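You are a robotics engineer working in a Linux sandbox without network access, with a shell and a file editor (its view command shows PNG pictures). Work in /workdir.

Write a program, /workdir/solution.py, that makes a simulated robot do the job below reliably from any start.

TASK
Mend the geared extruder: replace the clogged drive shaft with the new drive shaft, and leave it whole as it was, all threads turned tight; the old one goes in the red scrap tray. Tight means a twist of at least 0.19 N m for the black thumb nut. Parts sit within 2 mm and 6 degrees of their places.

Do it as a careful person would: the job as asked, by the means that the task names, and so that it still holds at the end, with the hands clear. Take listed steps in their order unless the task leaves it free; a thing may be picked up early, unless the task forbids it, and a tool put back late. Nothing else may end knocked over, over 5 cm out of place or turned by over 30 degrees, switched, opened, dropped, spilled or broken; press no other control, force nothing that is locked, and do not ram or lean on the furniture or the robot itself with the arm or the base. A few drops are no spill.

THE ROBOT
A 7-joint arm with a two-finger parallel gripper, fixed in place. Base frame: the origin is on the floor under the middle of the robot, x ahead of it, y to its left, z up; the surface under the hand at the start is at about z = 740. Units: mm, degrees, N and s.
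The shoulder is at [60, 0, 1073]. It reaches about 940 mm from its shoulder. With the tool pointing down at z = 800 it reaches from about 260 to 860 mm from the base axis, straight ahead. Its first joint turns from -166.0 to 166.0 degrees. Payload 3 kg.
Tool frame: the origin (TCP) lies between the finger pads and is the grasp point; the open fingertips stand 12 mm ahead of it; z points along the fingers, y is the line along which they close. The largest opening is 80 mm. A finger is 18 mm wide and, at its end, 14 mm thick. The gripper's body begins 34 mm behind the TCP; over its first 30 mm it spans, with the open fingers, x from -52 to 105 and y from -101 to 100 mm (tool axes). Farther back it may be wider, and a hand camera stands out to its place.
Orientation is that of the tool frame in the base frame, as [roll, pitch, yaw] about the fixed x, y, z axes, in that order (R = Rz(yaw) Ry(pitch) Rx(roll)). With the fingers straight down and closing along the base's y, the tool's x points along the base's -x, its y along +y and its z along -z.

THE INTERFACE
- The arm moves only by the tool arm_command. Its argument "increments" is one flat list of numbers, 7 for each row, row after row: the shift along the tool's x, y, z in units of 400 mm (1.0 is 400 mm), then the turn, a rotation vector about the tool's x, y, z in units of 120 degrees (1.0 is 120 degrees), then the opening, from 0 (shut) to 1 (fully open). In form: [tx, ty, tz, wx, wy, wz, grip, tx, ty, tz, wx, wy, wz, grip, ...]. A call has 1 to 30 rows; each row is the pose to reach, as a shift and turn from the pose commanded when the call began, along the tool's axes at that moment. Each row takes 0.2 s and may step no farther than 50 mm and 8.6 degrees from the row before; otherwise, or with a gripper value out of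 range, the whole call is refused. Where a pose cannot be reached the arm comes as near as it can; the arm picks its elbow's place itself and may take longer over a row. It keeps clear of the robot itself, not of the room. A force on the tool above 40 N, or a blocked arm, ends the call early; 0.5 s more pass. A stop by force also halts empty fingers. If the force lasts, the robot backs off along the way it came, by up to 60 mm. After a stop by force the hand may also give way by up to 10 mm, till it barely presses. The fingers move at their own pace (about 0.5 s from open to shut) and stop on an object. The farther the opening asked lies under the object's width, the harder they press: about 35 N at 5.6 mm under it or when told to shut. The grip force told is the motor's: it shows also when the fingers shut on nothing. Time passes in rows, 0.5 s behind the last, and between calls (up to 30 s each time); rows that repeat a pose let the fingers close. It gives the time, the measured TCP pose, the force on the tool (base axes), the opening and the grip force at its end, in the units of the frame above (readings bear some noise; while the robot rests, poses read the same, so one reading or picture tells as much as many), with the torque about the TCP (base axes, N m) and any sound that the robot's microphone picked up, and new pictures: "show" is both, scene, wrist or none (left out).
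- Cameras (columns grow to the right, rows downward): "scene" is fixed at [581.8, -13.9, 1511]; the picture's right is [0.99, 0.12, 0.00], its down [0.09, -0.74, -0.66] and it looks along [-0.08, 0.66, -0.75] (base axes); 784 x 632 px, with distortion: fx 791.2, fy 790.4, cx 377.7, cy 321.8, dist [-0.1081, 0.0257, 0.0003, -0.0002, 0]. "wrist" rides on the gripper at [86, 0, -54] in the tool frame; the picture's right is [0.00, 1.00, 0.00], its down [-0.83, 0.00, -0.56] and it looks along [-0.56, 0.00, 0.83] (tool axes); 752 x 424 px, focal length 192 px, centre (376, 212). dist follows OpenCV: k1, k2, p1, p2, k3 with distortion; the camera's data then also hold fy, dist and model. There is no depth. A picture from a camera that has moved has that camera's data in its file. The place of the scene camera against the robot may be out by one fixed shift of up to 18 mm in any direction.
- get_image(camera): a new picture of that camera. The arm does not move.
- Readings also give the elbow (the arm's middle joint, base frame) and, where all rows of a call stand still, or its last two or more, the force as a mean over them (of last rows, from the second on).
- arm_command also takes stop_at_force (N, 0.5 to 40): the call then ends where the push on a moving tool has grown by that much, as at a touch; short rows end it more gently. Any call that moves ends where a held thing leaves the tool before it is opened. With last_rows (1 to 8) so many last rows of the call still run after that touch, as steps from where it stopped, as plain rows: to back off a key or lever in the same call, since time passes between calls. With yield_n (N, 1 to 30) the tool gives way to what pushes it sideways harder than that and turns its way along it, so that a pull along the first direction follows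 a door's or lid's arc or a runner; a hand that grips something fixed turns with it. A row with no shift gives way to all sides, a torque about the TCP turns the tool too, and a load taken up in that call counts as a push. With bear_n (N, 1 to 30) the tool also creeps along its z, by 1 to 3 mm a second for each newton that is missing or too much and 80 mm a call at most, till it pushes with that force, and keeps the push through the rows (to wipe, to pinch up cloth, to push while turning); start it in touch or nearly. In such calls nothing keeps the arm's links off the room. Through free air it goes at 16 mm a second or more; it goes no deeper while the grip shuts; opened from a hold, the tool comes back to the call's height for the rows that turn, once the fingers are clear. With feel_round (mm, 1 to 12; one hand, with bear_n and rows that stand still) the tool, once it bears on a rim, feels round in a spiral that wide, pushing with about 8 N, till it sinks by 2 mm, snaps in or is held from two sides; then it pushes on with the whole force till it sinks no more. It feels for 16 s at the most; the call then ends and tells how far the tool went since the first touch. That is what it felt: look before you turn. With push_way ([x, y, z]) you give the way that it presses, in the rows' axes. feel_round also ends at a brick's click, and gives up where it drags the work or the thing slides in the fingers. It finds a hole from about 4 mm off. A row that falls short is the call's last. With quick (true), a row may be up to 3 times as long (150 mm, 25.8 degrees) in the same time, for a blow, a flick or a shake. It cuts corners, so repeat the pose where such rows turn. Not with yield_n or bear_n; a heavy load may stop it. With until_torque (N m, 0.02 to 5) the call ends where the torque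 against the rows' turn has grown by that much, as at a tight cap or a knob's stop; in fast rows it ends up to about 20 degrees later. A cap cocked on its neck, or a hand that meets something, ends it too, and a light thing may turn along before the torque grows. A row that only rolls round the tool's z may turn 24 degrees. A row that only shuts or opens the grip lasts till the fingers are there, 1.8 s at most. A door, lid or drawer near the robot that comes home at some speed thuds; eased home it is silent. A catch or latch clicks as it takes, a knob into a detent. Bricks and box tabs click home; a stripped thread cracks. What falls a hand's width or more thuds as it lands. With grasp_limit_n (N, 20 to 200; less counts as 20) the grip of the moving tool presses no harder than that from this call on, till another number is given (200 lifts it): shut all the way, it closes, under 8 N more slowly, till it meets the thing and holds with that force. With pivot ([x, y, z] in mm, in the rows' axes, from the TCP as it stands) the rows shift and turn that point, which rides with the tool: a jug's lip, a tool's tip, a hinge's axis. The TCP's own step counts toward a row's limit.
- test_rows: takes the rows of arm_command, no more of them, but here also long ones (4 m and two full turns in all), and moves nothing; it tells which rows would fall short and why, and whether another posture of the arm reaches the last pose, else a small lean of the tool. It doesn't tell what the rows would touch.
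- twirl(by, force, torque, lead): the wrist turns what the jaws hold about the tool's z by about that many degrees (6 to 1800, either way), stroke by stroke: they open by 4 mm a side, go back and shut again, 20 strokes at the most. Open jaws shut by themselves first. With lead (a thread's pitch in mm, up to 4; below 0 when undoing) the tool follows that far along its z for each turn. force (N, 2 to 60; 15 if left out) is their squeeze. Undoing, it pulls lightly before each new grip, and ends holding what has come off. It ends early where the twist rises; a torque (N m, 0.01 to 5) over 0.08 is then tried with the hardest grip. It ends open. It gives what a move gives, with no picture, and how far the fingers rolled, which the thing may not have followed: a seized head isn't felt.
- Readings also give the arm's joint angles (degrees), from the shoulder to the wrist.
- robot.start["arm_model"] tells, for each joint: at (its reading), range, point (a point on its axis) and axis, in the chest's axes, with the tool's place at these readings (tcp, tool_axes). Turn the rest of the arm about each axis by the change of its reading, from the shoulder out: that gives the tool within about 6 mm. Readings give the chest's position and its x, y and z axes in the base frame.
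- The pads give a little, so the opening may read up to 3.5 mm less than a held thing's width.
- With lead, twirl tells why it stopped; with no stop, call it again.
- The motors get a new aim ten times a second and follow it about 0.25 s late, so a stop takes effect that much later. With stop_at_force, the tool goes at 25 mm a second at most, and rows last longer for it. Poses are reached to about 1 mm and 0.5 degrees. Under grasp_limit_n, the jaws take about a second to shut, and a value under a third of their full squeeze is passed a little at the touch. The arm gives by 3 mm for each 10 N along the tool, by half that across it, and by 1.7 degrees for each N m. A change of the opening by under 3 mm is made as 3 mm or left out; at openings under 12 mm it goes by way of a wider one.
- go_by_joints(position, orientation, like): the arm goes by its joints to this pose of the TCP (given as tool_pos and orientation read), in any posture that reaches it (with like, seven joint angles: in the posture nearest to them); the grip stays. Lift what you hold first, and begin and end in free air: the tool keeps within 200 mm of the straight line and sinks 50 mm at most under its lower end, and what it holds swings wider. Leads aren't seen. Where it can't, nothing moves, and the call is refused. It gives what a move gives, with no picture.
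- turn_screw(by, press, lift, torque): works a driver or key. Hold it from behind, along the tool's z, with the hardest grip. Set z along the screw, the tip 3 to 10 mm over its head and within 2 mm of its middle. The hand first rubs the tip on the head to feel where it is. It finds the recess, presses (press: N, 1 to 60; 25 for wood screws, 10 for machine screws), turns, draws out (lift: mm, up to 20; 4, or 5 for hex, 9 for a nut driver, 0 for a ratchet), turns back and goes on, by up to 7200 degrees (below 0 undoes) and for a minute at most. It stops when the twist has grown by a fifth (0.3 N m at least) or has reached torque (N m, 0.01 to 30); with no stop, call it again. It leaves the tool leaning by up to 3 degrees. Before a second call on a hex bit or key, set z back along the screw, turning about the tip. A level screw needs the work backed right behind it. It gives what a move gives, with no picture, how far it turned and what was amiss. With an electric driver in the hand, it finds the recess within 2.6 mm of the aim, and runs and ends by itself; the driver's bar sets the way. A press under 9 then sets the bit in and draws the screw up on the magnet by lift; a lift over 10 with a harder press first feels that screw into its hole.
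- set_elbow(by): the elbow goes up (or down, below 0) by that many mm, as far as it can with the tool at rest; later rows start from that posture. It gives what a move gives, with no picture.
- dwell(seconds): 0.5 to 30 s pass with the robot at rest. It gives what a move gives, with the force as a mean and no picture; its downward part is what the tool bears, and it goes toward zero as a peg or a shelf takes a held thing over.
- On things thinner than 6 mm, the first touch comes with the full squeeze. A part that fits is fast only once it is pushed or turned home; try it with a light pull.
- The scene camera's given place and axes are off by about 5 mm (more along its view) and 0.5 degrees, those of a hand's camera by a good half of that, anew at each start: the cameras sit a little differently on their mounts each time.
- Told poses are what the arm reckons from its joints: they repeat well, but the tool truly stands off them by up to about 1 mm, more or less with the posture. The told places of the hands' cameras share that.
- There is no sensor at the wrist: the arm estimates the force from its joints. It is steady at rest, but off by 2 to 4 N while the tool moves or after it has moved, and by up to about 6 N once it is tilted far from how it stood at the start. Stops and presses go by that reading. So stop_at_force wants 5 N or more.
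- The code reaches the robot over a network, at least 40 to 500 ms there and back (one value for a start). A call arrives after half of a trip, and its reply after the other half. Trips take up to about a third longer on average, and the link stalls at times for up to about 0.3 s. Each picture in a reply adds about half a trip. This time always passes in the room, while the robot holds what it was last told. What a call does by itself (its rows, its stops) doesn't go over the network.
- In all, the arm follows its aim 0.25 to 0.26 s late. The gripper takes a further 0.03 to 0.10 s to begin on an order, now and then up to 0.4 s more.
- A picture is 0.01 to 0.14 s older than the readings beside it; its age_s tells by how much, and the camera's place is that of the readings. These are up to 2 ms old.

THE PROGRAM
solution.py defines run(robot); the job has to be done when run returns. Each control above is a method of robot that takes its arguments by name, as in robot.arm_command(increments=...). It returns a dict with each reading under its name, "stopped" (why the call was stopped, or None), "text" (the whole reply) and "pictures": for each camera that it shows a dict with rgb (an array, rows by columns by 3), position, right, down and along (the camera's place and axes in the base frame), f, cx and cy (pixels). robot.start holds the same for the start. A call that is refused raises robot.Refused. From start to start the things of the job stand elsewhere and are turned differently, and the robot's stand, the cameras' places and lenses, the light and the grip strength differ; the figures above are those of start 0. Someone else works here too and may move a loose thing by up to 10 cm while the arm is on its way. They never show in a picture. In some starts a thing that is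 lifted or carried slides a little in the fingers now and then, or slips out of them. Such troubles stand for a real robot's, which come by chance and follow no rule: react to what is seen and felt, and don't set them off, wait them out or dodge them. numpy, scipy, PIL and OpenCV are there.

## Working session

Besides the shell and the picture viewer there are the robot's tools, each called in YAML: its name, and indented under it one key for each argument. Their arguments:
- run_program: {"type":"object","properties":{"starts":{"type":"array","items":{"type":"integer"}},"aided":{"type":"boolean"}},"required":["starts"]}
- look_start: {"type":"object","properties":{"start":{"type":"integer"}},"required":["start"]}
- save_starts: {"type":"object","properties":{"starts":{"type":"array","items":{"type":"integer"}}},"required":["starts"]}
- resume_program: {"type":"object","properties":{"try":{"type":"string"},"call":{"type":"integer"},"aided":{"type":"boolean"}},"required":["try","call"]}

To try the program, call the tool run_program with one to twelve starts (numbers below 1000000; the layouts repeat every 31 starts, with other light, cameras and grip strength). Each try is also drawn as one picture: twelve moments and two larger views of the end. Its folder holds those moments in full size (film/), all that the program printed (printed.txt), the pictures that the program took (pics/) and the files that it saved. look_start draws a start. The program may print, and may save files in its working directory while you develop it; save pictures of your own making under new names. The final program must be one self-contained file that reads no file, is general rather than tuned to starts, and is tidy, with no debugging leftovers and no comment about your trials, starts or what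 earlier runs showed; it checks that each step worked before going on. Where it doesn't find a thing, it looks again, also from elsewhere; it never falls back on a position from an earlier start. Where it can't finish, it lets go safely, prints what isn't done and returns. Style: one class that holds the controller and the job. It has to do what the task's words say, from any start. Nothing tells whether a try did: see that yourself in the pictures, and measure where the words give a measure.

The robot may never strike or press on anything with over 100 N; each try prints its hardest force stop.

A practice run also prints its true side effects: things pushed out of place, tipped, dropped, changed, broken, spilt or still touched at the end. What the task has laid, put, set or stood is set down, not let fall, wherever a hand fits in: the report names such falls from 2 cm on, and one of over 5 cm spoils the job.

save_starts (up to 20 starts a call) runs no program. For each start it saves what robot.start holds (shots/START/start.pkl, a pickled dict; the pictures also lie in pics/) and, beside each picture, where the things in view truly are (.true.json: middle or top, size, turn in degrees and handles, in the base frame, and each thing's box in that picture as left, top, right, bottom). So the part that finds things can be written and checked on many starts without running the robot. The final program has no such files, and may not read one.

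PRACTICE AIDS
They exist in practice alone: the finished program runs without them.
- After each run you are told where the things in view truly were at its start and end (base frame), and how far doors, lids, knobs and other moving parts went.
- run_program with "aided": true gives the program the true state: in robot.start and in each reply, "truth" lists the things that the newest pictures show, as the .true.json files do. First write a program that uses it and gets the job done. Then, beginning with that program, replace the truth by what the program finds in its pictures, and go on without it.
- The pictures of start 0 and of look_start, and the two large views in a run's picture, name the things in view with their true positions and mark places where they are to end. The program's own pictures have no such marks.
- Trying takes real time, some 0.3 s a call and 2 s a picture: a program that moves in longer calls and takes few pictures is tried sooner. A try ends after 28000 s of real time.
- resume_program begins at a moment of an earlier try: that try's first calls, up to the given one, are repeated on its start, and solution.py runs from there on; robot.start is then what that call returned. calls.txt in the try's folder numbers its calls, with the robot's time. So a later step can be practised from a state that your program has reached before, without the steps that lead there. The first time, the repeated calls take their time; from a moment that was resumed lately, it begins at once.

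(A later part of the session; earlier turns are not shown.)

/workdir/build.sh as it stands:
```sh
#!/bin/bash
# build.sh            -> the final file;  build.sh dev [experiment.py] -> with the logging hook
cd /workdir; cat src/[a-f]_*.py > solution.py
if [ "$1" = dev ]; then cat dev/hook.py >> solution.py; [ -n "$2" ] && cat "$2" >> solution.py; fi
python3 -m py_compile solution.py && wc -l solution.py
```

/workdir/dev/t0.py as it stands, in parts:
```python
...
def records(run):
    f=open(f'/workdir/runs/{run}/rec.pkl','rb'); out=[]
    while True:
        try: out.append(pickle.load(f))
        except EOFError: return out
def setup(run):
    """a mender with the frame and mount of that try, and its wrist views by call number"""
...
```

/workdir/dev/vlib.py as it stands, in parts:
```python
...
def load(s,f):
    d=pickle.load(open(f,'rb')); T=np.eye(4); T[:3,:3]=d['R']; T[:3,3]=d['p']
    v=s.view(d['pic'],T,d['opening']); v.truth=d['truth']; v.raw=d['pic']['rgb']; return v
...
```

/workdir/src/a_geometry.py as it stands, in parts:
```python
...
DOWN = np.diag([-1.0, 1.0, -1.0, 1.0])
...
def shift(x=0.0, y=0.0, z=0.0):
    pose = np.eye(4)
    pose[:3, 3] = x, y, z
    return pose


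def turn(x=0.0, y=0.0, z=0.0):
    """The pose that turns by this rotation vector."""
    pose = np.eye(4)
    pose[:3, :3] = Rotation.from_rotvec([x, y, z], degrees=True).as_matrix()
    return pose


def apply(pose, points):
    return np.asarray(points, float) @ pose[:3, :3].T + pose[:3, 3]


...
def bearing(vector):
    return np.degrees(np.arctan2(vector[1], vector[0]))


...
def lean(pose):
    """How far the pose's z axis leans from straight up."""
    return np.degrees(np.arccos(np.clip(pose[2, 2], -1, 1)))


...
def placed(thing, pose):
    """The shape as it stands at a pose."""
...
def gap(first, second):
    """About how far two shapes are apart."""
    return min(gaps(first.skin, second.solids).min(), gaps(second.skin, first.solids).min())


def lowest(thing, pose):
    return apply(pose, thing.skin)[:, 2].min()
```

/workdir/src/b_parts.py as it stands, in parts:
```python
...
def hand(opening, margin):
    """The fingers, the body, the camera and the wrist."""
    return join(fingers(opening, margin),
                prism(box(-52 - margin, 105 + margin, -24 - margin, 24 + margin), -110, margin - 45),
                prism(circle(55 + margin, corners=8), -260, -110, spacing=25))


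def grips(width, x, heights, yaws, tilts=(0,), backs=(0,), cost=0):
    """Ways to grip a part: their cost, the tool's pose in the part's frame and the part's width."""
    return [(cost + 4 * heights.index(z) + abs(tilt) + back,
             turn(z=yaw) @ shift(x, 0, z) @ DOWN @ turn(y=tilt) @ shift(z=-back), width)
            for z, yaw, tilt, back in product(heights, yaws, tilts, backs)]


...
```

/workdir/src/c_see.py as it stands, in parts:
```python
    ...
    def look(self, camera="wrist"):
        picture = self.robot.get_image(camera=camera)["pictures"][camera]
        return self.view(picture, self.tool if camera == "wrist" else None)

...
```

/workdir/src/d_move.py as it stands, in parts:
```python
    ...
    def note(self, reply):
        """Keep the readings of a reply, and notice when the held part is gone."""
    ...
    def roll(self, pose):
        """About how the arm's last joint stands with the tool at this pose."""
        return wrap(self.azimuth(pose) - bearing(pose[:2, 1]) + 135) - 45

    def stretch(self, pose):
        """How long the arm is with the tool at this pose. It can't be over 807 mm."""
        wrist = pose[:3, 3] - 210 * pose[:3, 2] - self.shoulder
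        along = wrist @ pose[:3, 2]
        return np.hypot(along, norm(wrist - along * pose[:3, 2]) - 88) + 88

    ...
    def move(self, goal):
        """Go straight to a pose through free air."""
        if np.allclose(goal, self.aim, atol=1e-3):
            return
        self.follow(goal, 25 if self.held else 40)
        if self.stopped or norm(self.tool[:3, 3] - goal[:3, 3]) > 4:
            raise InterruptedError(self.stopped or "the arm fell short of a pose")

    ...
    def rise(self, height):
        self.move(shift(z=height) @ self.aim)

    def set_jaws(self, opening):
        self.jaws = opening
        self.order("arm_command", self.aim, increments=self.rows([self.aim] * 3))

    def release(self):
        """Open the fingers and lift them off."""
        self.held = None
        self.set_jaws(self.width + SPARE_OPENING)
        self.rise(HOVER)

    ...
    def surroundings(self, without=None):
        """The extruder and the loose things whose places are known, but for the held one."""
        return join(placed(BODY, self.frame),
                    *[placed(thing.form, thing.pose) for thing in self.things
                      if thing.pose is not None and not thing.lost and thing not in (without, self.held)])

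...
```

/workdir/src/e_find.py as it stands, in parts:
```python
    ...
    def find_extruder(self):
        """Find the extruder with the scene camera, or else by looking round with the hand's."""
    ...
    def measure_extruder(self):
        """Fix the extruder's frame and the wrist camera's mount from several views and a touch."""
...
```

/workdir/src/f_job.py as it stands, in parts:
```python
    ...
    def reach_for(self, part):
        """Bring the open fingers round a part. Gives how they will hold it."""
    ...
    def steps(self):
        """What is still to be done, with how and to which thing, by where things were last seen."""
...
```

run_program:
  starts: [34,35,38,40]
  aided: true

```text
start 34: the program ran to its end; ended at 1739 s after 601 calls; force stops 0; side effects: none; picture: runs/043_start34/film.png
truly, at the start (base frame, mm): idler bearing middle [543.0, 543.0, 775.0], turned -45.0 degrees; new drive shaft middle [554.0, 423.0, 775.0], turned 88.0 degrees; green bearing cover middle [559.0, 559.0, 791.0], turned -45.0 degrees; small white gear middle [587.0, 587.0, 807.0], turned 45.0 degrees; big white gear middle [559.0, 559.0, 808.0], turned -45.0 degrees; black thumb nut middle [515.0, 602.0, 803.0], turned -45.0 degrees; black thumb nut middle [602.0, 515.0, 803.0], turned -45.0 degrees; clogged drive shaft middle [559.0, 559.0, 790.0], turned -45.0 degrees; red scrap tray top [714.0, 424.0, 744.0], turned -45.0 degrees; brown pizza box right front ear middle [734.0, 120.0, 741.0], turned to -0.0 degrees (shut 90.0, open 0.0); brown pizza box inner wall middle [771.0, 234.0, 741.0], turned to 0.0 degrees (shut 90.0, open 0.0); red scrap tray middle [714.0, 424.0, 754.0], turned -45.0 degrees; brown pizza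 box wall top middle [790.0, 214.0, 741.0], turned to -0.0 degrees (shut 90.0, open 0.0); brown pizza box front wall middle [810.0, 194.0, 741.0], turned to -0.0 degrees (shut 90.0, open 0.0)
truly, at the end (base frame, mm): idler bearing middle [543.0, 543.0, 775.0], turned -45.0 degrees; new drive shaft middle [558.0, 559.0, 790.0], turned -46.0 degrees; green bearing cover middle [558.0, 559.0, 791.0], turned -45.0 degrees; small white gear middle [587.0, 587.0, 807.0], turned 15.0 degrees; big white gear middle [559.0, 559.0, 808.0], turned -44.0 degrees; black thumb nut middle [515.0, 602.0, 803.0], turned 159.0 degrees; black thumb nut middle [602.0, 515.0, 803.0], turned 65.0 degrees; clogged drive shaft middle [708.0, 418.0, 753.0], turned -46.0 degrees; red scrap tray top [715.0, 425.0, 744.0], turned -45.0 degrees; orange shaft holder middle [449.0, 689.0, 747.0], turned -45.0 degrees; red scrap tray middle [715.0, 425.0, 754.0], turned -45.0 degrees; leaflet middle [691.0, 818.0, 873.0], turned -43.0 degrees; narrow terminal block middle [328.0, 789.0, 754.0], turned -45.0 degrees; wide terminal block middle [304.0, 813.0, 754.0], turned -45.0 degrees; white thumb nut middle [382.0, 870.0, 747.0], turned -45.0 degrees; white plug holder middle [290.0, 827.0, 745.0], turned -45.0 degrees
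truly, parts that move: brown pizza box right front ear turns from 90 (shut) to 0 (open) degrees: -0 at the start, -0 to -0 on the way, -0 at the end; brown pizza box inner wall turns from 90 (shut) to 0 (open) degrees: 0 at the start, 0 to 0 on the way, 0 at the end; brown pizza box wall top turns from 90 (shut) to 0 (open) degrees: -0 at the start, -0 to -0 on the way, -0 at the end; brown pizza box front wall turns from 90 (shut) to 0 (open) degrees: -0 at the start, -0 to -0 on the way, -0 at the end; brown pizza box left front ear turns from 90 (shut) to 0 (open) degrees: -0 at the start, -0 to -0 on the way, -0 at the end; brown pizza box left side turns from 90 (shut) to 0 (open) degrees: 0 at the start, 0 to 0 on the way, 0 at the end; brown pizza box right side turns from 90 (shut) to 0 (open) degrees: 0 at the start, 0 to 0 on the way, 0 at the end
Mishap: the new drive shaft slipped out of the fingers.
Mishap: the new drive shaft slipped out of the fingers.
Mishap: the big gear isn't where it was last seen.
The extruder is mended.
t 1739.1 calls 601 cpu 239

start 35: the program ran to its end; ended at 572 s after 123 calls; force stops 0; side effects: none; picture: runs/043_start35/film.png
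truly, at the start (base frame, mm): idler bearing middle [578.0, 508.0, 775.0], turned -45.0 degrees; new drive shaft middle [445.0, 523.0, 775.0], turned 12.0 degrees; green bearing cover middle [594.0, 523.0, 791.0], turned -45.0 degrees; small white gear middle [623.0, 552.0, 807.0], turned 45.0 degrees; big white gear middle [594.0, 523.0, 808.0], turned -45.0 degrees; black thumb nut middle [550.0, 567.0, 803.0], turned -45.0 degrees; black thumb nut middle [638.0, 479.0, 803.0], turned -45.0 degrees; clogged drive shaft middle [594.0, 523.0, 790.0], turned -45.0 degrees; red scrap tray top [717.0, 428.0, 744.0], turned 153.0 degrees; brown pizza box right front ear middle [769.0, 85.0, 741.0], turned to -0.0 degrees (shut 90.0, open 0.0); brown pizza box inner wall middle [806.0, 198.0, 741.0], turned to 0.0 degrees (shut 90.0, open 0.0)
truly, at the end (base frame, mm): idler bearing middle [578.0, 508.0, 775.0], turned -45.0 degrees; new drive shaft middle [520.0, 475.0, 749.0], turned -100.0 degrees; green bearing cover middle [467.0, 396.0, 745.0], turned -75.0 degrees; small white gear middle [623.0, 552.0, 807.0], turned 33.0 degrees; big white gear middle [534.0, 435.0, 752.0], turned -45.0 degrees; black thumb nut middle [418.0, 572.0, 747.0], turned 156.0 degrees; black thumb nut middle [601.0, 389.0, 747.0], turned 154.0 degrees; clogged drive shaft middle [712.0, 420.0, 753.0], turned -28.0 degrees; red scrap tray top [718.0, 429.0, 744.0], turned 153.0 degrees; orange shaft holder middle [484.0, 654.0, 747.0], turned -45.0 degrees; red scrap tray middle [718.0, 429.0, 754.0], turned 153.0 degrees; leaflet middle [725.0, 739.0, 873.0], turned -54.0 degrees; narrow terminal block middle [363.0, 754.0, 754.0], turned -45.0 degrees; wide terminal block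 middle [339.0, 778.0, 754.0], turned -45.0 degrees; white thumb nut middle [417.0, 834.0, 747.0], turned -45.0 degrees; white plug holder middle [325.0, 792.0, 745.0], turned -45.0 degrees
truly, parts that move: brown pizza box right front ear turns from 90 (shut) to 0 (open) degrees: -0 at the start, -0 to -0 on the way, -0 at the end; brown pizza box inner wall turns from 90 (shut) to 0 (open) degrees: 0 at the start, 0 to 0 on the way, 0 at the end; brown pizza box wall top turns from 90 (shut) to 0 (open) degrees: -0 at the start, -0 to -0 on the way, -0 at the end; brown pizza box left front ear turns from 90 (shut) to 0 (open) degrees: -0 at the start, -0 to -0 on the way, -0 at the end; brown pizza box front wall turns from 90 (shut) to 0 (open) degrees: -0 at the start, -0 to -0 on the way, -0 at the end
Mishap: the new drive shaft slipped out of the fingers.
Giving up: no pose of the hand is both in reach and clear. Not done: set aside the new drive shaft; fit the new drive shaft; fit the bearing cover; fit the left thumb nut; tighten the left thumb nut; fit the right thumb nut; tighten the right thumb nut; fit the big gear.
t 572.1 calls 123 cpu 63

start 38: the program ran to its end; ended at 1356 s after 320 calls; force stops 0; side effects: none; picture: runs/043_start38/film.png
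truly, at the start (base frame, mm): idler bearing middle [150.0, 718.0, 775.0], turned 0.0 degrees; new drive shaft middle [182.0, 592.0, 775.0], turned 177.0 degrees; green bearing cover middle [150.0, 740.0, 791.0], turned 0.0 degrees; small white gear middle [150.0, 781.0, 807.0], turned 90.0 degrees; big white gear middle [150.0, 740.0, 808.0], turned 0.0 degrees; black thumb nut middle [88.0, 740.0, 803.0], turned 0.0 degrees; black thumb nut middle [212.0, 740.0, 803.0], turned 0.0 degrees; clogged drive shaft middle [150.0, 740.0, 790.0], turned 0.0 degrees; red scrap tray top [355.0, 755.0, 744.0], turned 0.0 degrees
truly, at the end (base frame, mm): idler bearing middle [150.0, 718.0, 775.0], turned 0.0 degrees; new drive shaft middle [150.0, 740.0, 790.0], turned 121.0 degrees; green bearing cover middle [150.0, 740.0, 791.0], turned 0.0 degrees; small white gear middle [150.0, 781.0, 807.0], turned 90.0 degrees; big white gear middle [150.0, 740.0, 808.0], turned 1.0 degrees; black thumb nut middle [88.0, 740.0, 803.0], turned 139.0 degrees; black thumb nut middle [212.0, 740.0, 803.0], turned 170.0 degrees; clogged drive shaft middle [355.0, 746.0, 753.0], turned 0.0 degrees; red scrap tray top [355.0, 756.0, 744.0], turned 0.0 degrees; leaflet middle [191.0, 974.0, 873.0], turned -6.0 degrees; orange shaft holder middle [-20.0, 755.0, 747.0], turned 0.0 degrees; red scrap tray middle [355.0, 756.0, 754.0], turned 0.0 degrees; narrow terminal block middle [-176.0, 740.0, 754.0], turned 0.0 degrees; wide terminal block middle [-210.0, 740.0, 754.0], turned 0.0 degrees; white thumb nut middle [-195.0, 835.0, 747.0], turned 0.0 degrees; white plug holder middle [-230.0, 740.0, 745.0], turned 0.0 degrees
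truly, parts that move: brown pizza box inner wall turns from 90 (shut) to 0 (open) degrees: 0 at the start, 0 to 0 on the way, 0 at the end; brown pizza box wall top turns from 90 (shut) to 0 (open) degrees: -0 at the start, -0 to -0 on the way, -0 at the end; brown pizza box left front ear turns from 90 (shut) to 0 (open) degrees: -0 at the start, -0 to -0 on the way, -0 at the end; brown pizza box front wall turns from 90 (shut) to 0 (open) degrees: -0 at the start, -0 to -0 on the way, -0 at the end; brown pizza box right front ear turns from 90 (shut) to 0 (open) degrees: -0 at the start, -0 to -0 on the way, -0 at the end
Mishap: the new drive shaft slipped out of the fingers.
Mishap: the new drive shaft slipped out of the fingers.
Mishap: the arm fell short of a pose.
The extruder is mended.
t 1356.2 calls 320 cpu 106

start 40: the program ran to its end; ended at 661 s after 171 calls; force stops 0; side effects: none; picture: runs/043_start40/film.png
truly, at the start (base frame, mm): idler bearing middle [100.0, 668.0, 775.0], turned 0.0 degrees; new drive shaft middle [-118.0, 764.0, 775.0], turned -94.0 degrees; green bearing cover middle [100.0, 690.0, 791.0], turned 0.0 degrees; small white gear middle [100.0, 731.0, 807.0], turned 90.0 degrees; big white gear middle [100.0, 690.0, 808.0], turned 0.0 degrees; black thumb nut middle [38.0, 690.0, 803.0], turned 0.0 degrees; black thumb nut middle [162.0, 690.0, 803.0], turned 0.0 degrees; clogged drive shaft middle [100.0, 690.0, 790.0], turned 0.0 degrees; red scrap tray top [305.0, 705.0, 744.0], turned 0.0 degrees; narrow terminal block middle [-226.0, 690.0, 754.0], turned 0.0 degrees; wide terminal block middle [-260.0, 690.0, 754.0], turned 0.0 degrees; blue fuse middle [-298.0, 690.0, 753.0], turned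 0.0 degrees; white plug holder middle [-280.0, 690.0, 745.0], turned 0.0 degrees; red fuse middle [-334.0, 690.0, 753.0], turned 0.0 degrees
truly, at the end (base frame, mm): idler bearing middle [100.0, 668.0, 775.0], turned 0.0 degrees; new drive shaft middle [-82.0, 761.0, 749.0], turned -118.0 degrees; green bearing cover middle [200.0, 541.0, 745.0], turned 30.0 degrees; small white gear middle [100.0, 731.0, 807.0], turned 90.0 degrees; big white gear middle [100.0, 586.0, 752.0], turned 0.0 degrees; black thumb nut middle [20.0, 600.0, 747.0], turned -173.0 degrees; black thumb nut middle [180.0, 601.0, 747.0], turned -169.0 degrees; clogged drive shaft middle [305.0, 700.0, 753.0], turned -1.0 degrees; red scrap tray top [305.0, 705.0, 744.0], turned 0.0 degrees; orange shaft holder middle [-70.0, 705.0, 747.0], turned 0.0 degrees; leaflet middle [-3.0, 981.0, 873.0], turned -5.0 degrees; narrow terminal block middle [-226.0, 690.0, 754.0], turned 0.0 degrees; white thumb nut middle [-245.0, 785.0, 747.0], turned 0.0 degrees; wide terminal block middle [-260.0, 690.0, 754.0], turned 0.0 degrees; red scrap tray middle [305.0, 705.0, 754.0], turned 0.0 degrees; white plug holder middle [-280.0, 690.0, 745.0], turned 0.0 degrees
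truly, parts that move: brown pizza box inner wall turns from 90 (shut) to 0 (open) degrees: 0 at the start, 0 to 0 on the way, 0 at the end; brown pizza box wall top turns from 90 (shut) to 0 (open) degrees: -0 at the start, -0 to -0 on the way, -0 at the end; brown pizza box left front ear turns from 90 (shut) to 0 (open) degrees: -0 at the start, -0 to -0 on the way, -0 at the end; brown pizza box front wall turns from 90 (shut) to 0 (open) degrees: -0 at the start, -0 to -0 on the way, -0 at the end; brown pizza box right front ear turns from 90 (shut) to 0 (open) degrees: -0 at the start, -0 to -0 on the way, -0 at the end
Mishap: the bearing cover slipped out of the fingers.
Mishap: the clogged drive shaft slipped out of the fingers.
Mishap: the new drive shaft slipped out of the fingers.
Giving up: no pose of the hand is both in reach and clear. Not done: set aside the new drive shaft; fit the new drive shaft; fit the bearing cover; fit the left thumb nut; tighten the left thumb nut; fit the right thumb nut; tighten the right thumb nut; fit the big gear.
t 660.7 calls 171 cpu 80
```

```bash
cd /workdir; for s in 34 35 38 40; do echo == $s; dev/lg 043_start$s 170 | sed -n '/DROP/,/STEP fit_cover/p' | sed 's/follow2>follow//; s/\[\(0\.[0-9]*, \)\{3,\}0\.[0-9]*\]//' | uniq -f 2 -c | sed 's/^ *//' | head -36; done; dev/lg 043_start34 | grep STEP | tail -12
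```

```text
== 34
1 112 t549 DROP new shaft [ 61. -66. 56.]
1 114 t552 SAY Mishap: the new shaft slipped out of the fingers.
1 114 t552 STEP seek new shaft
1 121 t563 SPOT new shaft  [-20.5 -87.7 10.6] yaw 87.0 lean 93.3 err [ 23.5 -18.3 -0. ] true yaw 52 tilt 90
1 121 t563 STEP park new shaft
1 124 t577 CONFIRM new shaft [0.37, 0.38] [-21. -89.1 10. ] yaw 83.2 lean 92.7 err [ 23.5 -19.1 -0.2] true yaw 52 tilt 90
1 130 t593 GRIP new shaft  moved [0. 0. 0.] [ 0. 0. -0.] err [ 12. -28.7 1.8] true yaw 18 tilt 93
1 132 t596  [ 96.7 -112.1 16.4] q7 -13.4 F [3.3, -0.6, -1.0] op 6.5 TOUCH 
1 134 t599 STEP seek new shaft
1 141 t610 SPOT new shaft  [ 95. -112.4 9.8] yaw -118.1 lean 91.9 err [-1.3 0.5 0.1] true yaw 22 tilt 90
1 141 t610 STEP park new shaft
1 144 t623 CONFIRM new shaft [0.46, 0.46] [ 95.6 -112.6 9.5] yaw -118.8 lean 91.8 err [-1.3 0. -0.2] true yaw 22 tilt 90
1 150 t632 GRIP new shaft  moved [ 0. -0. 0.] [ 0. 0. -0.] err [-0.1 -0.4 0.4] true yaw 32 tilt 88
1 152 t635  [ 104.3 -125.1 16.8] q7 -20.3 F [2.2, -1.7, -2.1] op 16.7 TOUCH 
1 154 t638 STEP seek new shaft
1 161 t649 SPOT new shaft  [ 113.6 -144. 10.5] yaw -104.4 lean 92.1 err [-0.3 0.1 0.6] true yaw 31 tilt 90
1 161 t649 STEP park new shaft
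1 164 t660 CONFIRM new shaft [0.36, 0.37] [ 113.7 -143.9 10.2] yaw -102.7 lean 92.2 err [-1. -0.3 0.3] true yaw 31 tilt 90
1 170 t670 GRIP new shaft  moved [-0.2 0.1 1.1] [-0.1 -1.4 -0. ] err [-0.9 -0. -1.2] true yaw -5 tilt 88
1 173 t675  [ 121.3 -157.3 15.5] q7 5.3 F [1.1, 1.0, -1.6] op 6.5 TOUCH 
1 175 t677 STEP seek new shaft
1 182 t689 SPOT new shaft  [ 112.7 -206.6 10.2] yaw -37.6 lean 91.6 err [-0.7 -0.3 0.6] true yaw -7 tilt 90
1 182 t689 STEP park new shaft
1 185 t700 CONFIRM new shaft [0.44, 0.44] [ 113.2 -206.5 10. ] yaw -42.5 lean 92.0 err [-0.8 -0.2 0.2] true yaw -7 tilt 90
1 191 t709 GRIP new shaft  moved [ 0. -0. 0.] [ 0. -0. -0.] err [-0.1 -0.7 -0.1] true yaw -8 tilt 88
1 193 t712  [ 119.2 -217.9 16.8] q7 9.0 F [1.7, -0.8, -1.7] op 6.1 TOUCH 
1 195 t715 STEP seek new shaft
1 202 t727 SPOT new shaft  [ 106.1 -274.2 9.8] yaw -152.0 lean 91.4 err [-1. 0.2 0.4] true yaw -12 tilt 90
1 202 t727 STEP park new shaft
1 205 t736 CONFIRM new shaft [0.44, 0.44] [ 106.3 -274.2 9.6] yaw -141.7 lean 92.0 err [-0.7 0.2 -0.2] true yaw -12 tilt 90
1 211 t745 GRIP new shaft  moved [ 0. -0. -0.] [-0. -0. 0.] err [ 0.4 0.1 -0.5] true yaw -17 tilt 88
1 213 t749  [ 98. -247.3 16.2] q7 17.5 F [3.8, 0.6, -3.5] op 6.1 TOUCH 
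1 215 t751 STEP seek new shaft
1 222 t764 SPOT new shaft  [ 76.6 -301.1 10.6] yaw -59.5 lean 91.2 err [-1.3 -0.5 1.2] true yaw -20 tilt 90
1 222 t764 STEP park new shaft
1 225 t773 CONFIRM new shaft [0.42, 0.42] [ 76.7 -301.1 10.4] yaw -71.8 lean 91.9 err [-1.2 -0.5 0.7] true yaw -20 tilt 90
== 35
1 113 t544 DROP new shaft [-88. -88. 56.]
1 115 t547 SAY Mishap: the new shaft slipped out of the fingers.
1 115 t547 STEP seek new shaft
1 122 t558 SPOT new shaft  [ -45.8 -105.8 9.6] yaw -159.5 lean 91.7 err [ 0. -0.2 -0.4] true yaw -55 tilt 90
1 122 t558 STEP park new shaft
1 122 t558 SAY Giving up: no pose of the hand is both in reach and clear. Not done: set aside the new shaft; fit the new drive shaft; fit the bearing cover; fit the left nu
1 123 t572 SAY t 572.1 calls 123 cpu 63
== 38
1 128 t612 DROP new shaft [ 24. -106. 56.]
1 130 t616 SAY Mishap: the new shaft slipped out of the fingers.
1 130 t616 STEP seek new shaft
1 137 t629 SPOT new shaft  [ 12.2 -72.9 16.2] yaw -104.1 lean 93.7 err [ 0.8 6.1 -15.4] true yaw 172 tilt 41
1 137 t629 SPOT_FALLEN new shaft  [ 12.3 -67.3 3.3] yaw 107.2 lean 41.1 err [ 0.4 -0.4 -0.1] true ya
1 137 t629 STEP park new shaft
1 140 t662 CONFIRM new shaft [0.5, 0.5] [ 12.2 -67.4 2.7] yaw 106.9 lean 40.9 err [ 0.4 -0.5 -0.6] true yaw 172 tilt 41
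1 144 t670 test_rows every row is in reach
1 147 t675 GRIP new shaft  moved [-0.3 -0.1 3.8] [ 0.2 -1. -0. ] err [ 2.4 2.1 -1.1] true yaw 138 tilt 0
1 149 t678 SAY Mishap: the arm fell short of a pose.
1 149 t678 STEP park new shaft
1 150 t678 test_rows would fall short: row 1 (row 1: joint 6 at its end (1 is at the shoulder); short by 18.0 mm and 0.0 degrees; another posture of the arm reaches the las
1 151 t678 test_rows every row is in reach
1 154 t683 GRIP new shaft  moved [-0. -0. -0.] [ 0. -0. 0.] err [ 2.3 0.9 -0.4] true yaw 108 tilt 1
1 156 t687  [ 18. -137. 66.5] q7 -10.5 F [-3.1, -0.4, 1.0] op 6.8 TOUCH 
1 158 t690 STEP fit_shaft new shaft
1 161 t695 CONFIRM new shaft [0.51, 0.52] [ 17.3 -135.2 0. ] yaw 46.8 lean 0.0 err [ 0.8 1.7 -1.9] true yaw 108 tilt 0
1 167 t706 GRIP new shaft  moved [ 0. -0. 0.] [0. 0. 0.] err [-0.3 1.6 -2.1] true yaw 110 tilt 0
1 170 t711  [ 0. -0.3 82.7] q7 -21.5 F [0.4, -1.0, -1.7] op 6.2 TOUCH 
1 172 t712 GRIP new shaft  moved [ 0. -0. 0.] [0. 0. 0.] err [-0.1 1.8 -2.2] true yaw 120 tilt 0
1 177 t720 CONFIRM new shaft [0.5, 0.5] [ 0.2 0. 16. ] yaw 42.2 lean 0.0 err [ 0.3 -0.1 -0.9] true yaw 121 tilt 0
1 177 t720 STEP fit_cover bearing cover
== 40
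1 161 t636 DROP new shaft [-153. 52. 71.]
1 163 t639 SAY Mishap: the new shaft slipped out of the fingers.
1 163 t639 STEP seek new shaft
1 170 t651 SPOT new shaft  [-151.1 54.7 10.3] yaw 9.9 lean 91.8 err [1. 0.5 0.2] true yaw -118 tilt 90
1 170 t651 STEP park new shaft
1 170 t651 SAY Giving up: no pose of the hand is both in reach and clear. Not done: set aside the new shaft; fit the new drive shaft; fit the bearing cover; fit the left nu
1 171 t661 SAY t 660.7 calls 171 cpu 80
419 t1121 STEP park new shaft
433 t1147 STEP seek new shaft
440 t1161 STEP park new shaft
455 t1193 STEP fit_shaft new shaft
470 t1217 STEP fit_cover bearing cover
485 t1241 STEP fit_nut left nut
500 t1263 STEP tighten left nut
528 t1451 STEP fit_nut right nut
547 t1474 STEP tighten right nut
574 t1678 STEP fit_gear big gear
577 t1682 STEP seek big gear
584 t1694 STEP fit_gear big gear
```

```bash
cd /workdir/dev; cat >> t0.py <<'EOF'
def state(run,call):
    """a mender as it stood at the step that began at this call"""
    m,V=setup(run); f=open(f'/workdir/runs/{run}/state.pkl','rb')
    while True:
        n,name,m.frame,m.grip,m.width,held,things=pickle.load(f)
        if n>=call: break
    for t,(t.pose,t.lost,t.home) in zip(m.things,things): pass
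    by={t.name:t for t in m.things}; m.held=by.get(held)
    o=[o for k,_,o in records(run)[:n+1] if k not in('get_image','test_rows') and not isinstance(o,str)][-1]; h=m.held; m.held=None; m.note(o); m.held=h; m.aim=m.tool
    return m,V,by[name]
EOF
cat > t25.py <<'EOF'
exec(open('/workdir/dev/t0.py').read())
for run,call in (('043_start34',161),('043_start35',122),('043_start40',170)):
    m,V,part=state(run,call); others=m.surroundings(part); out=[]
    for c,h,w in part.holds:
        T=part.pose@h; H=hand(round(w+14),0)
        if lean(T@DOWN)<50 and lowest(H,T)>738: out.append((round(float(min(gap(placed(H,T),others),lowest(H,T)-740)),1),c,round(bearing([-h[2,2],h[2,0]])),round(lean(T@DOWN)),round(m.stretch(T)),round(m.roll(T)),round(lowest(H,T)-740)))
    print(run,len(out),sorted([o for o in out if o[0]>0],key=lambda o:o[1])[:8],'\n   ',sorted([o for o in out if o[4]<790 and -196<o[5]<105])[::-1][:4])
for tilt in (45,63,76,90,-45,-63,-76):
    print(tilt,[round(lowest(hand(22,2),grips(7,0,(z,),(0,),(tilt,),(8,))[0][1])) for z in (64,56,47,38)], 'lying', [round(lowest(hand(22,0),shift(z=9)@turn(y=90)@grips(7,0,(56,),(0 if tilt>0 else 180,),(tilt,),(b,))[0][1]),1) for b in (0,4,8)])
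EOF
OMP_NUM_THREADS=1 python3 t25.py
```

```text
043_start34 61 [(0.6, 83, -63, 29, 748, -34, 1), (0.9, 84, -76, 16, 719, -33, 2), (1.8, 92, -76, 16, 711, -34, 2), (2.2, 96, -76, 16, 704, -34, 2), (0.2, 106, 90, 3, 660, -214, 0), (2.8, 110, 90, 3, 659, -214, 4), (0.4, 111, -63, 29, 732, -35, 1), (2.1, 112, 104, 12, 636, -213, 2)] 
    [(2.7, 124, -76, 16, 688, -35, 3), (2.2, 96, -76, 16, 704, -34, 2), (1.8, 92, -76, 16, 711, -34, 2), (0.9, 84, -76, 16, 719, -33, 2)]
043_start35 53 [] 
    [(-1.8, 168, 120, 28, 624, -122, 1), (-2.9, 148, 104, 12, 642, -123, -1), (-3.2, 152, 104, 12, 641, -123, 3), (-5.7, 140, 120, 28, 632, -124, 1)]
043_start40 57 [(0.3, 79, -63, 29, 861, -51, 0), (0.3, 79, 63, 29, 861, 129, 0), (0.6, 83, -63, 29, 855, -51, 1), (0.6, 83, 63, 29, 855, 129, 1), (1.5, 84, -76, 16, 831, -50, 2), (1.5, 84, 76, 16, 831, 130, 2), (1.3, 88, -76, 16, 837, -50, 1), (1.3, 88, 76, 16, 837, 130, 1)] 
    []
45 [54, 46, 37, 28] lying [np.float64(-213.7), np.float64(-216.6), np.float64(-219.4)]
63 [39, 31, 22, 13] lying [np.float64(-247.6), np.float64(-251.2), np.float64(-254.8)]
76 [24, 16, 7, -2] lying [np.float64(-256.6), np.float64(-260.5), np.float64(-264.3)]
90 [7, -1, -10, -19] lying [np.float64(-251.0), np.float64(-255.0), np.float64(-259.0)]
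-45 [24, 16, 7, -2] lying [np.float64(-213.7), np.float64(-216.6), np.float64(-219.4)]
-63 [-8, -16, -25, -34] lying [np.float64(-247.6), np.float64(-251.2), np.float64(-254.8)]
-76 [-27, -35, -44, -53] lying [np.float64(-256.6), np.float64(-260.5), np.float64(-264.3)]
```

```bash
cd /workdir/dev; cat > t26.py <<'EOF'
exec(open('/workdir/dev/t0.py').read())
for run in sys.argv[1:]:
    last=None; out=[]; steps={int(k[1]):k[2] for k in re.finditer(r'(\d+) t\d+ STEP (.*)',open(f'/workdir/runs/{run}/log.txt').read())}
    for i,(n,kw,o) in enumerate(records(run)):
        if isinstance(o,str) or not o.get('truth'): continue
        for t in o['truth']:
            if 'small white' in t['name'] and (last is None or abs(t['yaw']-last)>2): last=t['yaw']; out.append((i,last,steps.get(max([k for k in steps if k<i],default=-1),'')[:14]))
    print(run,out)
EOF
python3 t26.py 043_start34 043_start35 043_start38 043_start40 041_start44 041_start61 042_start34 037_start33 037_start43 037_start49; ./lg 043_start34 150 | sed -n '/STEP fit_gear/,$p' | tail -14; ./lg 043_start35 150 | sed -n '/STEP park big/,/STEP park right/p'
```

```text
043_start34 [(0, 45.0, ''), (19, 22.0, 'park big gear'), (597, 15.0, 'fit_gear big g')]
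043_start35 [(0, 45.0, ''), (19, 33.0, 'park big gear')]
043_start38 [(0, 90.0, '')]
043_start40 [(0, 90.0, '')]
041_start44 [(0, 90.0, '')]
041_start61 [(0, 45.0, '')]
042_start34 [(0, 45.0, '')]
037_start33 [(0, 45.0, '')]
037_start43 [(0, 45.0, '')]
037_start49 [(0, 0.0, ''), (286, 3.0, '')]
574 t1678 STEP fit_gear big gear
577 t1682 CONFIRM big gear [0.05, 0.1, 0.12, 0.12] [-46.2 -99.5 0. ] yaw -4.2 lean 0.0 err [ 0.5 19.4 0.9] true yaw -4 tilt 0
577 t1682 SAY Mishap: the big gear isn't where it was last seen.
577 t1682 STEP seek big gear
584 t1694 SPOT big gear [0.4, 0.66, 0.4, 0.66, 0.4, 0.66, 0.4, 0.65, 0.06, 0.08, 0.08, 0.07] [ -47.6 -118.4 0. ] yaw 115.9 lean 0.0 err [-1. 0.6 0.9] 
584 t1694 STEP fit_gear big gear
587 t1718 CONFIRM big gear [0.55, 0.55, 0.55, 0.55] [ -47.5 -119.2 0. ] yaw 115.9 lean 0.0 err [-0.9 -0.2 0.9] true yaw -4 tilt 0
593 t1728 GRIP big gear [0.46, 0.45, 0.45, 0.32, 0.45] moved [0.2 0.4 0.2] [-0.1 0.6 1.1] err [ 0.3 -1.4 0.6] true yaw -0 tilt 0
597 t1735 follow2>follow [ 1. -0.6 81. ] q7 7.7 F [1.1, 0.5, -2.2] op 21.3 TOUCH 
600 t1737 CONFIRM big gear [0.56, 0.56, 0.56, 0.56] [-0.2 -0.5 56. ] yaw 120.9 lean 0.0 err [-1.1 -1.1 0.9] true yaw 1 tilt 0
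600 t1737 SAY The extruder is mended.
601 t1739 SAY t 1739.1 calls 601 cpu 239
13 t30 STEP park big gear
16 t48 CONFIRM big gear [0.6, 0.6, 0.59, 0.6] [-0.2 -0.3 56. ] yaw 0.0 lean 0.0 err [-0.9 -0.8 0.5] true yaw 0 tilt 0
23 t60 GRIP big gear [0.47, 0.43, 0.43, 0.43, 0.37] moved [0.4 0.2 0.5] [-0. -0. -1.9] err [-0.5 -0.8 0.1] true yaw 2 tilt 0
26 t64 follow2>follow [ 20.2 -104.5 24.7] q7 0.1 F [-1.5, -2.0, 2.3] op 21.3 TOUCH 
28 t67 STEP park right nut
```

```bash
cd /workdir/dev; cat > t27.py <<'EOF'
exec(open('/workdir/dev/t0.py').read())
for run in sys.argv[1:]:
    m,V=setup(run); print(run)
    for i,(n,kw,o) in enumerate(records(run)[:24]):
        if i<15 or isinstance(o,str) or not o.get('truth'): continue
        g=[t['yaw'] for t in o['truth'] if 'white gear' in t['name']]; c=[t['centre'] for t in o['truth'] if 'big white' in t['name']]
        print(i,n[:5],apply(inv(m.frame),o['tool_pos']).round(1),o['orientation'],o['joint angles'][6],o['opening'],g,apply(inv(m.frame),c).round(1),o['wrist_torque'],o['contact_force'])
EOF
python3 t27.py 043_start34 042_start34
```

```text
043_start34
15 arm_c [ -0.1   0.2 116.7] [-179.9, 0.1, -135.3] 4.3 35.7 [45.0, -45.0] [[ 0.8  0.5 67.6]] [0.1, 0.01, 0.03] [0.7, 0.1, -1.3]Traceback (most recent call last):
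  File "/workdir/dev/t27.py", line 7, in <module>
    print(i,n[:5],apply(inv(m.frame),o['tool_pos']).round(1),o['orientation'],o['joint angles'][6],o['opening'],g,apply(inv(m.frame),c).round(1),o['wrist_torque'],o['contact_force'])
                                     ~^^^^^^^^^^^^
KeyError: 'tool_pos'
```

```bash
cd /workdir/dev; sed -i "s/or not o.get('truth')/or not o.get('truth') or 'tool_pos' not in o/" t27.py; python3 t27.py 043_start34 042_start34
```

```text
043_start34
15 arm_c [ -0.1   0.2 116.7] [-179.9, 0.1, -135.3] 4.3 35.7 [45.0, -45.0] [[ 0.8  0.5 67.6]] [0.1, 0.01, 0.03] [0.7, 0.1, -1.3]
17 arm_c [ -0.1   0.2 116.6] [-179.9, 0.1, -135.3] 4.3 35.7 [45.0, -45.0] [[ 0.8  0.5 67.6]] [0.1, 0.03, 0.01] [0.7, 0.1, -1.3]
18 arm_c [-0.6  0.1 80.8] [-179.9, 0.1, -135.3] 4.4 35.7 [45.0, -45.0] [[ 0.8  0.5 67.6]] [0.04, 0.12, 0.12] [1.6, -0.3, -4.1]
19 arm_c [-0.4  0.2 81.1] [-179.9, 0.1, -135.3] 4.4 21.3 [22.0, -42.0] [[ 0.1 -0.2 68.6]] [-0.07, 0.18, 0.16] [2.4, 0.0, -4.1]
20 arm_c [ -0.2  -0.  121.1] [-179.9, 0.0, -135.3] 4.4 21.3 [22.0, -42.0] [[ -0.6  -0.9 108.6]] [-0.03, 0.06, -0.03] [1.1, 0.8, -3.5]
21 arm_c [ -40.7 -104.4  120.7] [-180.0, 0.1, -135.3] 9.2 21.3 [22.0, -42.0] [[ -41.  -104.8  107.6]] [0.02, 0.11, 0.1] [2.3, 0.3, -2.6]
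22 arm_c [ -40.5 -104.7   60.9] [-179.9, 0.1, -135.3] 9.6 21.3 [22.0, -42.0] [[ -40.3 -105.5   47.6]] [-0.1, 0.24, -0.03] [2.6, 0.3, -3.9]
042_start34
15 arm_c [ -0.1  -1.  116.8] [-179.9, -0.2, -135.1] 4.4 35.7 [45.0, -45.0] [[ 0.8  0.5 67.6]] [0.22, 0.15, -0.01] [1.2, -1.9, -2.0]
17 arm_c [  1.3  -1.2 116.6] [-179.9, -0.2, -135.1] 4.4 35.7 [45.0, -45.0] [[ 0.8  0.5 67.6]] [0.21, 0.13, -0.08] [1.5, -1.3, -2.6]
18 arm_c [ 0.9 -1.3 81.2] [-179.9, -0.3, -135.1] 4.5 35.7 [45.0, -45.0] [[ 0.8  0.5 67.6]] [0.09, 0.17, 0.23] [2.0, -0.6, -0.8]
19 arm_c [ 0.9 -1.3 81.3] [-179.9, -0.2, -135.1] 4.5 21.3 [45.0, -45.0] [[ 0.8  0.5 67.6]] [0.07, 0.18, 0.22] [1.9, -0.6, -0.6]
20 arm_c [  1.   -0.7 120.8] [-179.9, -0.3, -135.1] 4.5 21.3 [45.0, -45.0] [[  0.8   0.5 107.6]] [-0.14, 0.02, 0.17] [2.1, 1.2, -3.5]
21 arm_c [ -39.6 -106.9  120.5] [-179.9, 0.0, -135.1] 9.3 21.3 [45.0, -45.0] [[ -40.1 -105.6  107.6]] [0.11, 0.12, 0.05] [1.3, -1.0, -2.9]
22 arm_c [ -39.1 -106.7   61.2] [-179.9, 0.0, -135.1] 9.7 21.3 [45.0, -45.0] [[ -39.4 -104.9   48.6]] [-0.09, -0.02, 0.15] [-1.2, 0.2, -1.1]
```

```bash
cd /workdir; cat > /tmp/x.py <<'EOF'
def EXPERIMENT(m, r):
    m.find_extruder(); m.measure_extruder(); m.reach_for(m.gear); m.set_jaws(0)
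    for k in range(10): m.move(m.aim @ turn(z=1.9))
    m.release(); m.rise(100); m.look()
EOF
./build.sh dev /tmp/x.py
```

```text
1276 solution.py
```

run_program:
  starts: [44]
  aided: true

```text
start 44: the program ran to its end; ended at 74 s after 33 calls; force stops 0; side effects: none; picture: runs/044_start44/film.png
truly, at the start (base frame, mm): idler bearing middle [50.0, 618.0, 775.0], turned 0.0 degrees; new drive shaft middle [55.0, 803.0, 775.0], turned 23.0 degrees; green bearing cover middle [50.0, 640.0, 791.0], turned 0.0 degrees; small white gear middle [50.0, 681.0, 807.0], turned 90.0 degrees; big white gear middle [50.0, 640.0, 808.0], turned 0.0 degrees; black thumb nut middle [-12.0, 640.0, 803.0], turned 0.0 degrees; black thumb nut middle [112.0, 640.0, 803.0], turned 0.0 degrees; clogged drive shaft middle [50.0, 640.0, 790.0], turned 0.0 degrees; red scrap tray top [255.0, 655.0, 744.0], turned 0.0 degrees; orange shaft holder middle [-120.0, 655.0, 747.0], turned 0.0 degrees
truly, at the end (base frame, mm): idler bearing middle [50.0, 618.0, 775.0], turned 0.0 degrees; new drive shaft middle [55.0, 803.0, 775.0], turned 23.0 degrees; green bearing cover middle [50.0, 640.0, 791.0], turned 0.0 degrees; small white gear middle [50.0, 681.0, 807.0], turned 150.0 degrees; big white gear middle [50.0, 640.0, 808.0], turned -19.0 degrees; black thumb nut middle [-12.0, 640.0, 803.0], turned 0.0 degrees; black thumb nut middle [112.0, 640.0, 803.0], turned 0.0 degrees; clogged drive shaft middle [50.0, 640.0, 790.0], turned -8.0 degrees; red scrap tray top [255.0, 655.0, 744.0], turned 0.0 degrees; orange shaft holder middle [-120.0, 655.0, 747.0], turned 0.0 degrees; red scrap tray middle [255.0, 655.0, 754.0], turned 0.0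 degrees; leaflet middle [19.0, 945.0, 873.0], turned -4.0 degrees; narrow terminal block middle [-276.0, 640.0, 754.0], turned 0.0 degrees; wide terminal block middle [-310.0, 640.0, 754.0], turned 0.0 degrees; white thumb nut middle [-295.0, 735.0, 747.0], turned 0.0 degrees; white plug holder middle [-330.0, 640.0, 745.0], turned 0.0 degrees
truly, parts that move: brown pizza box inner wall turns from 90 (shut) to 0 (open) degrees: 0 at the start, 0 to 0 on the way, 0 at the end; brown pizza box wall top turns from 90 (shut) to 0 (open) degrees: -0 at the start, -0 to -0 on the way, -0 at the end
t 73.7 calls 33 cpu 25
```

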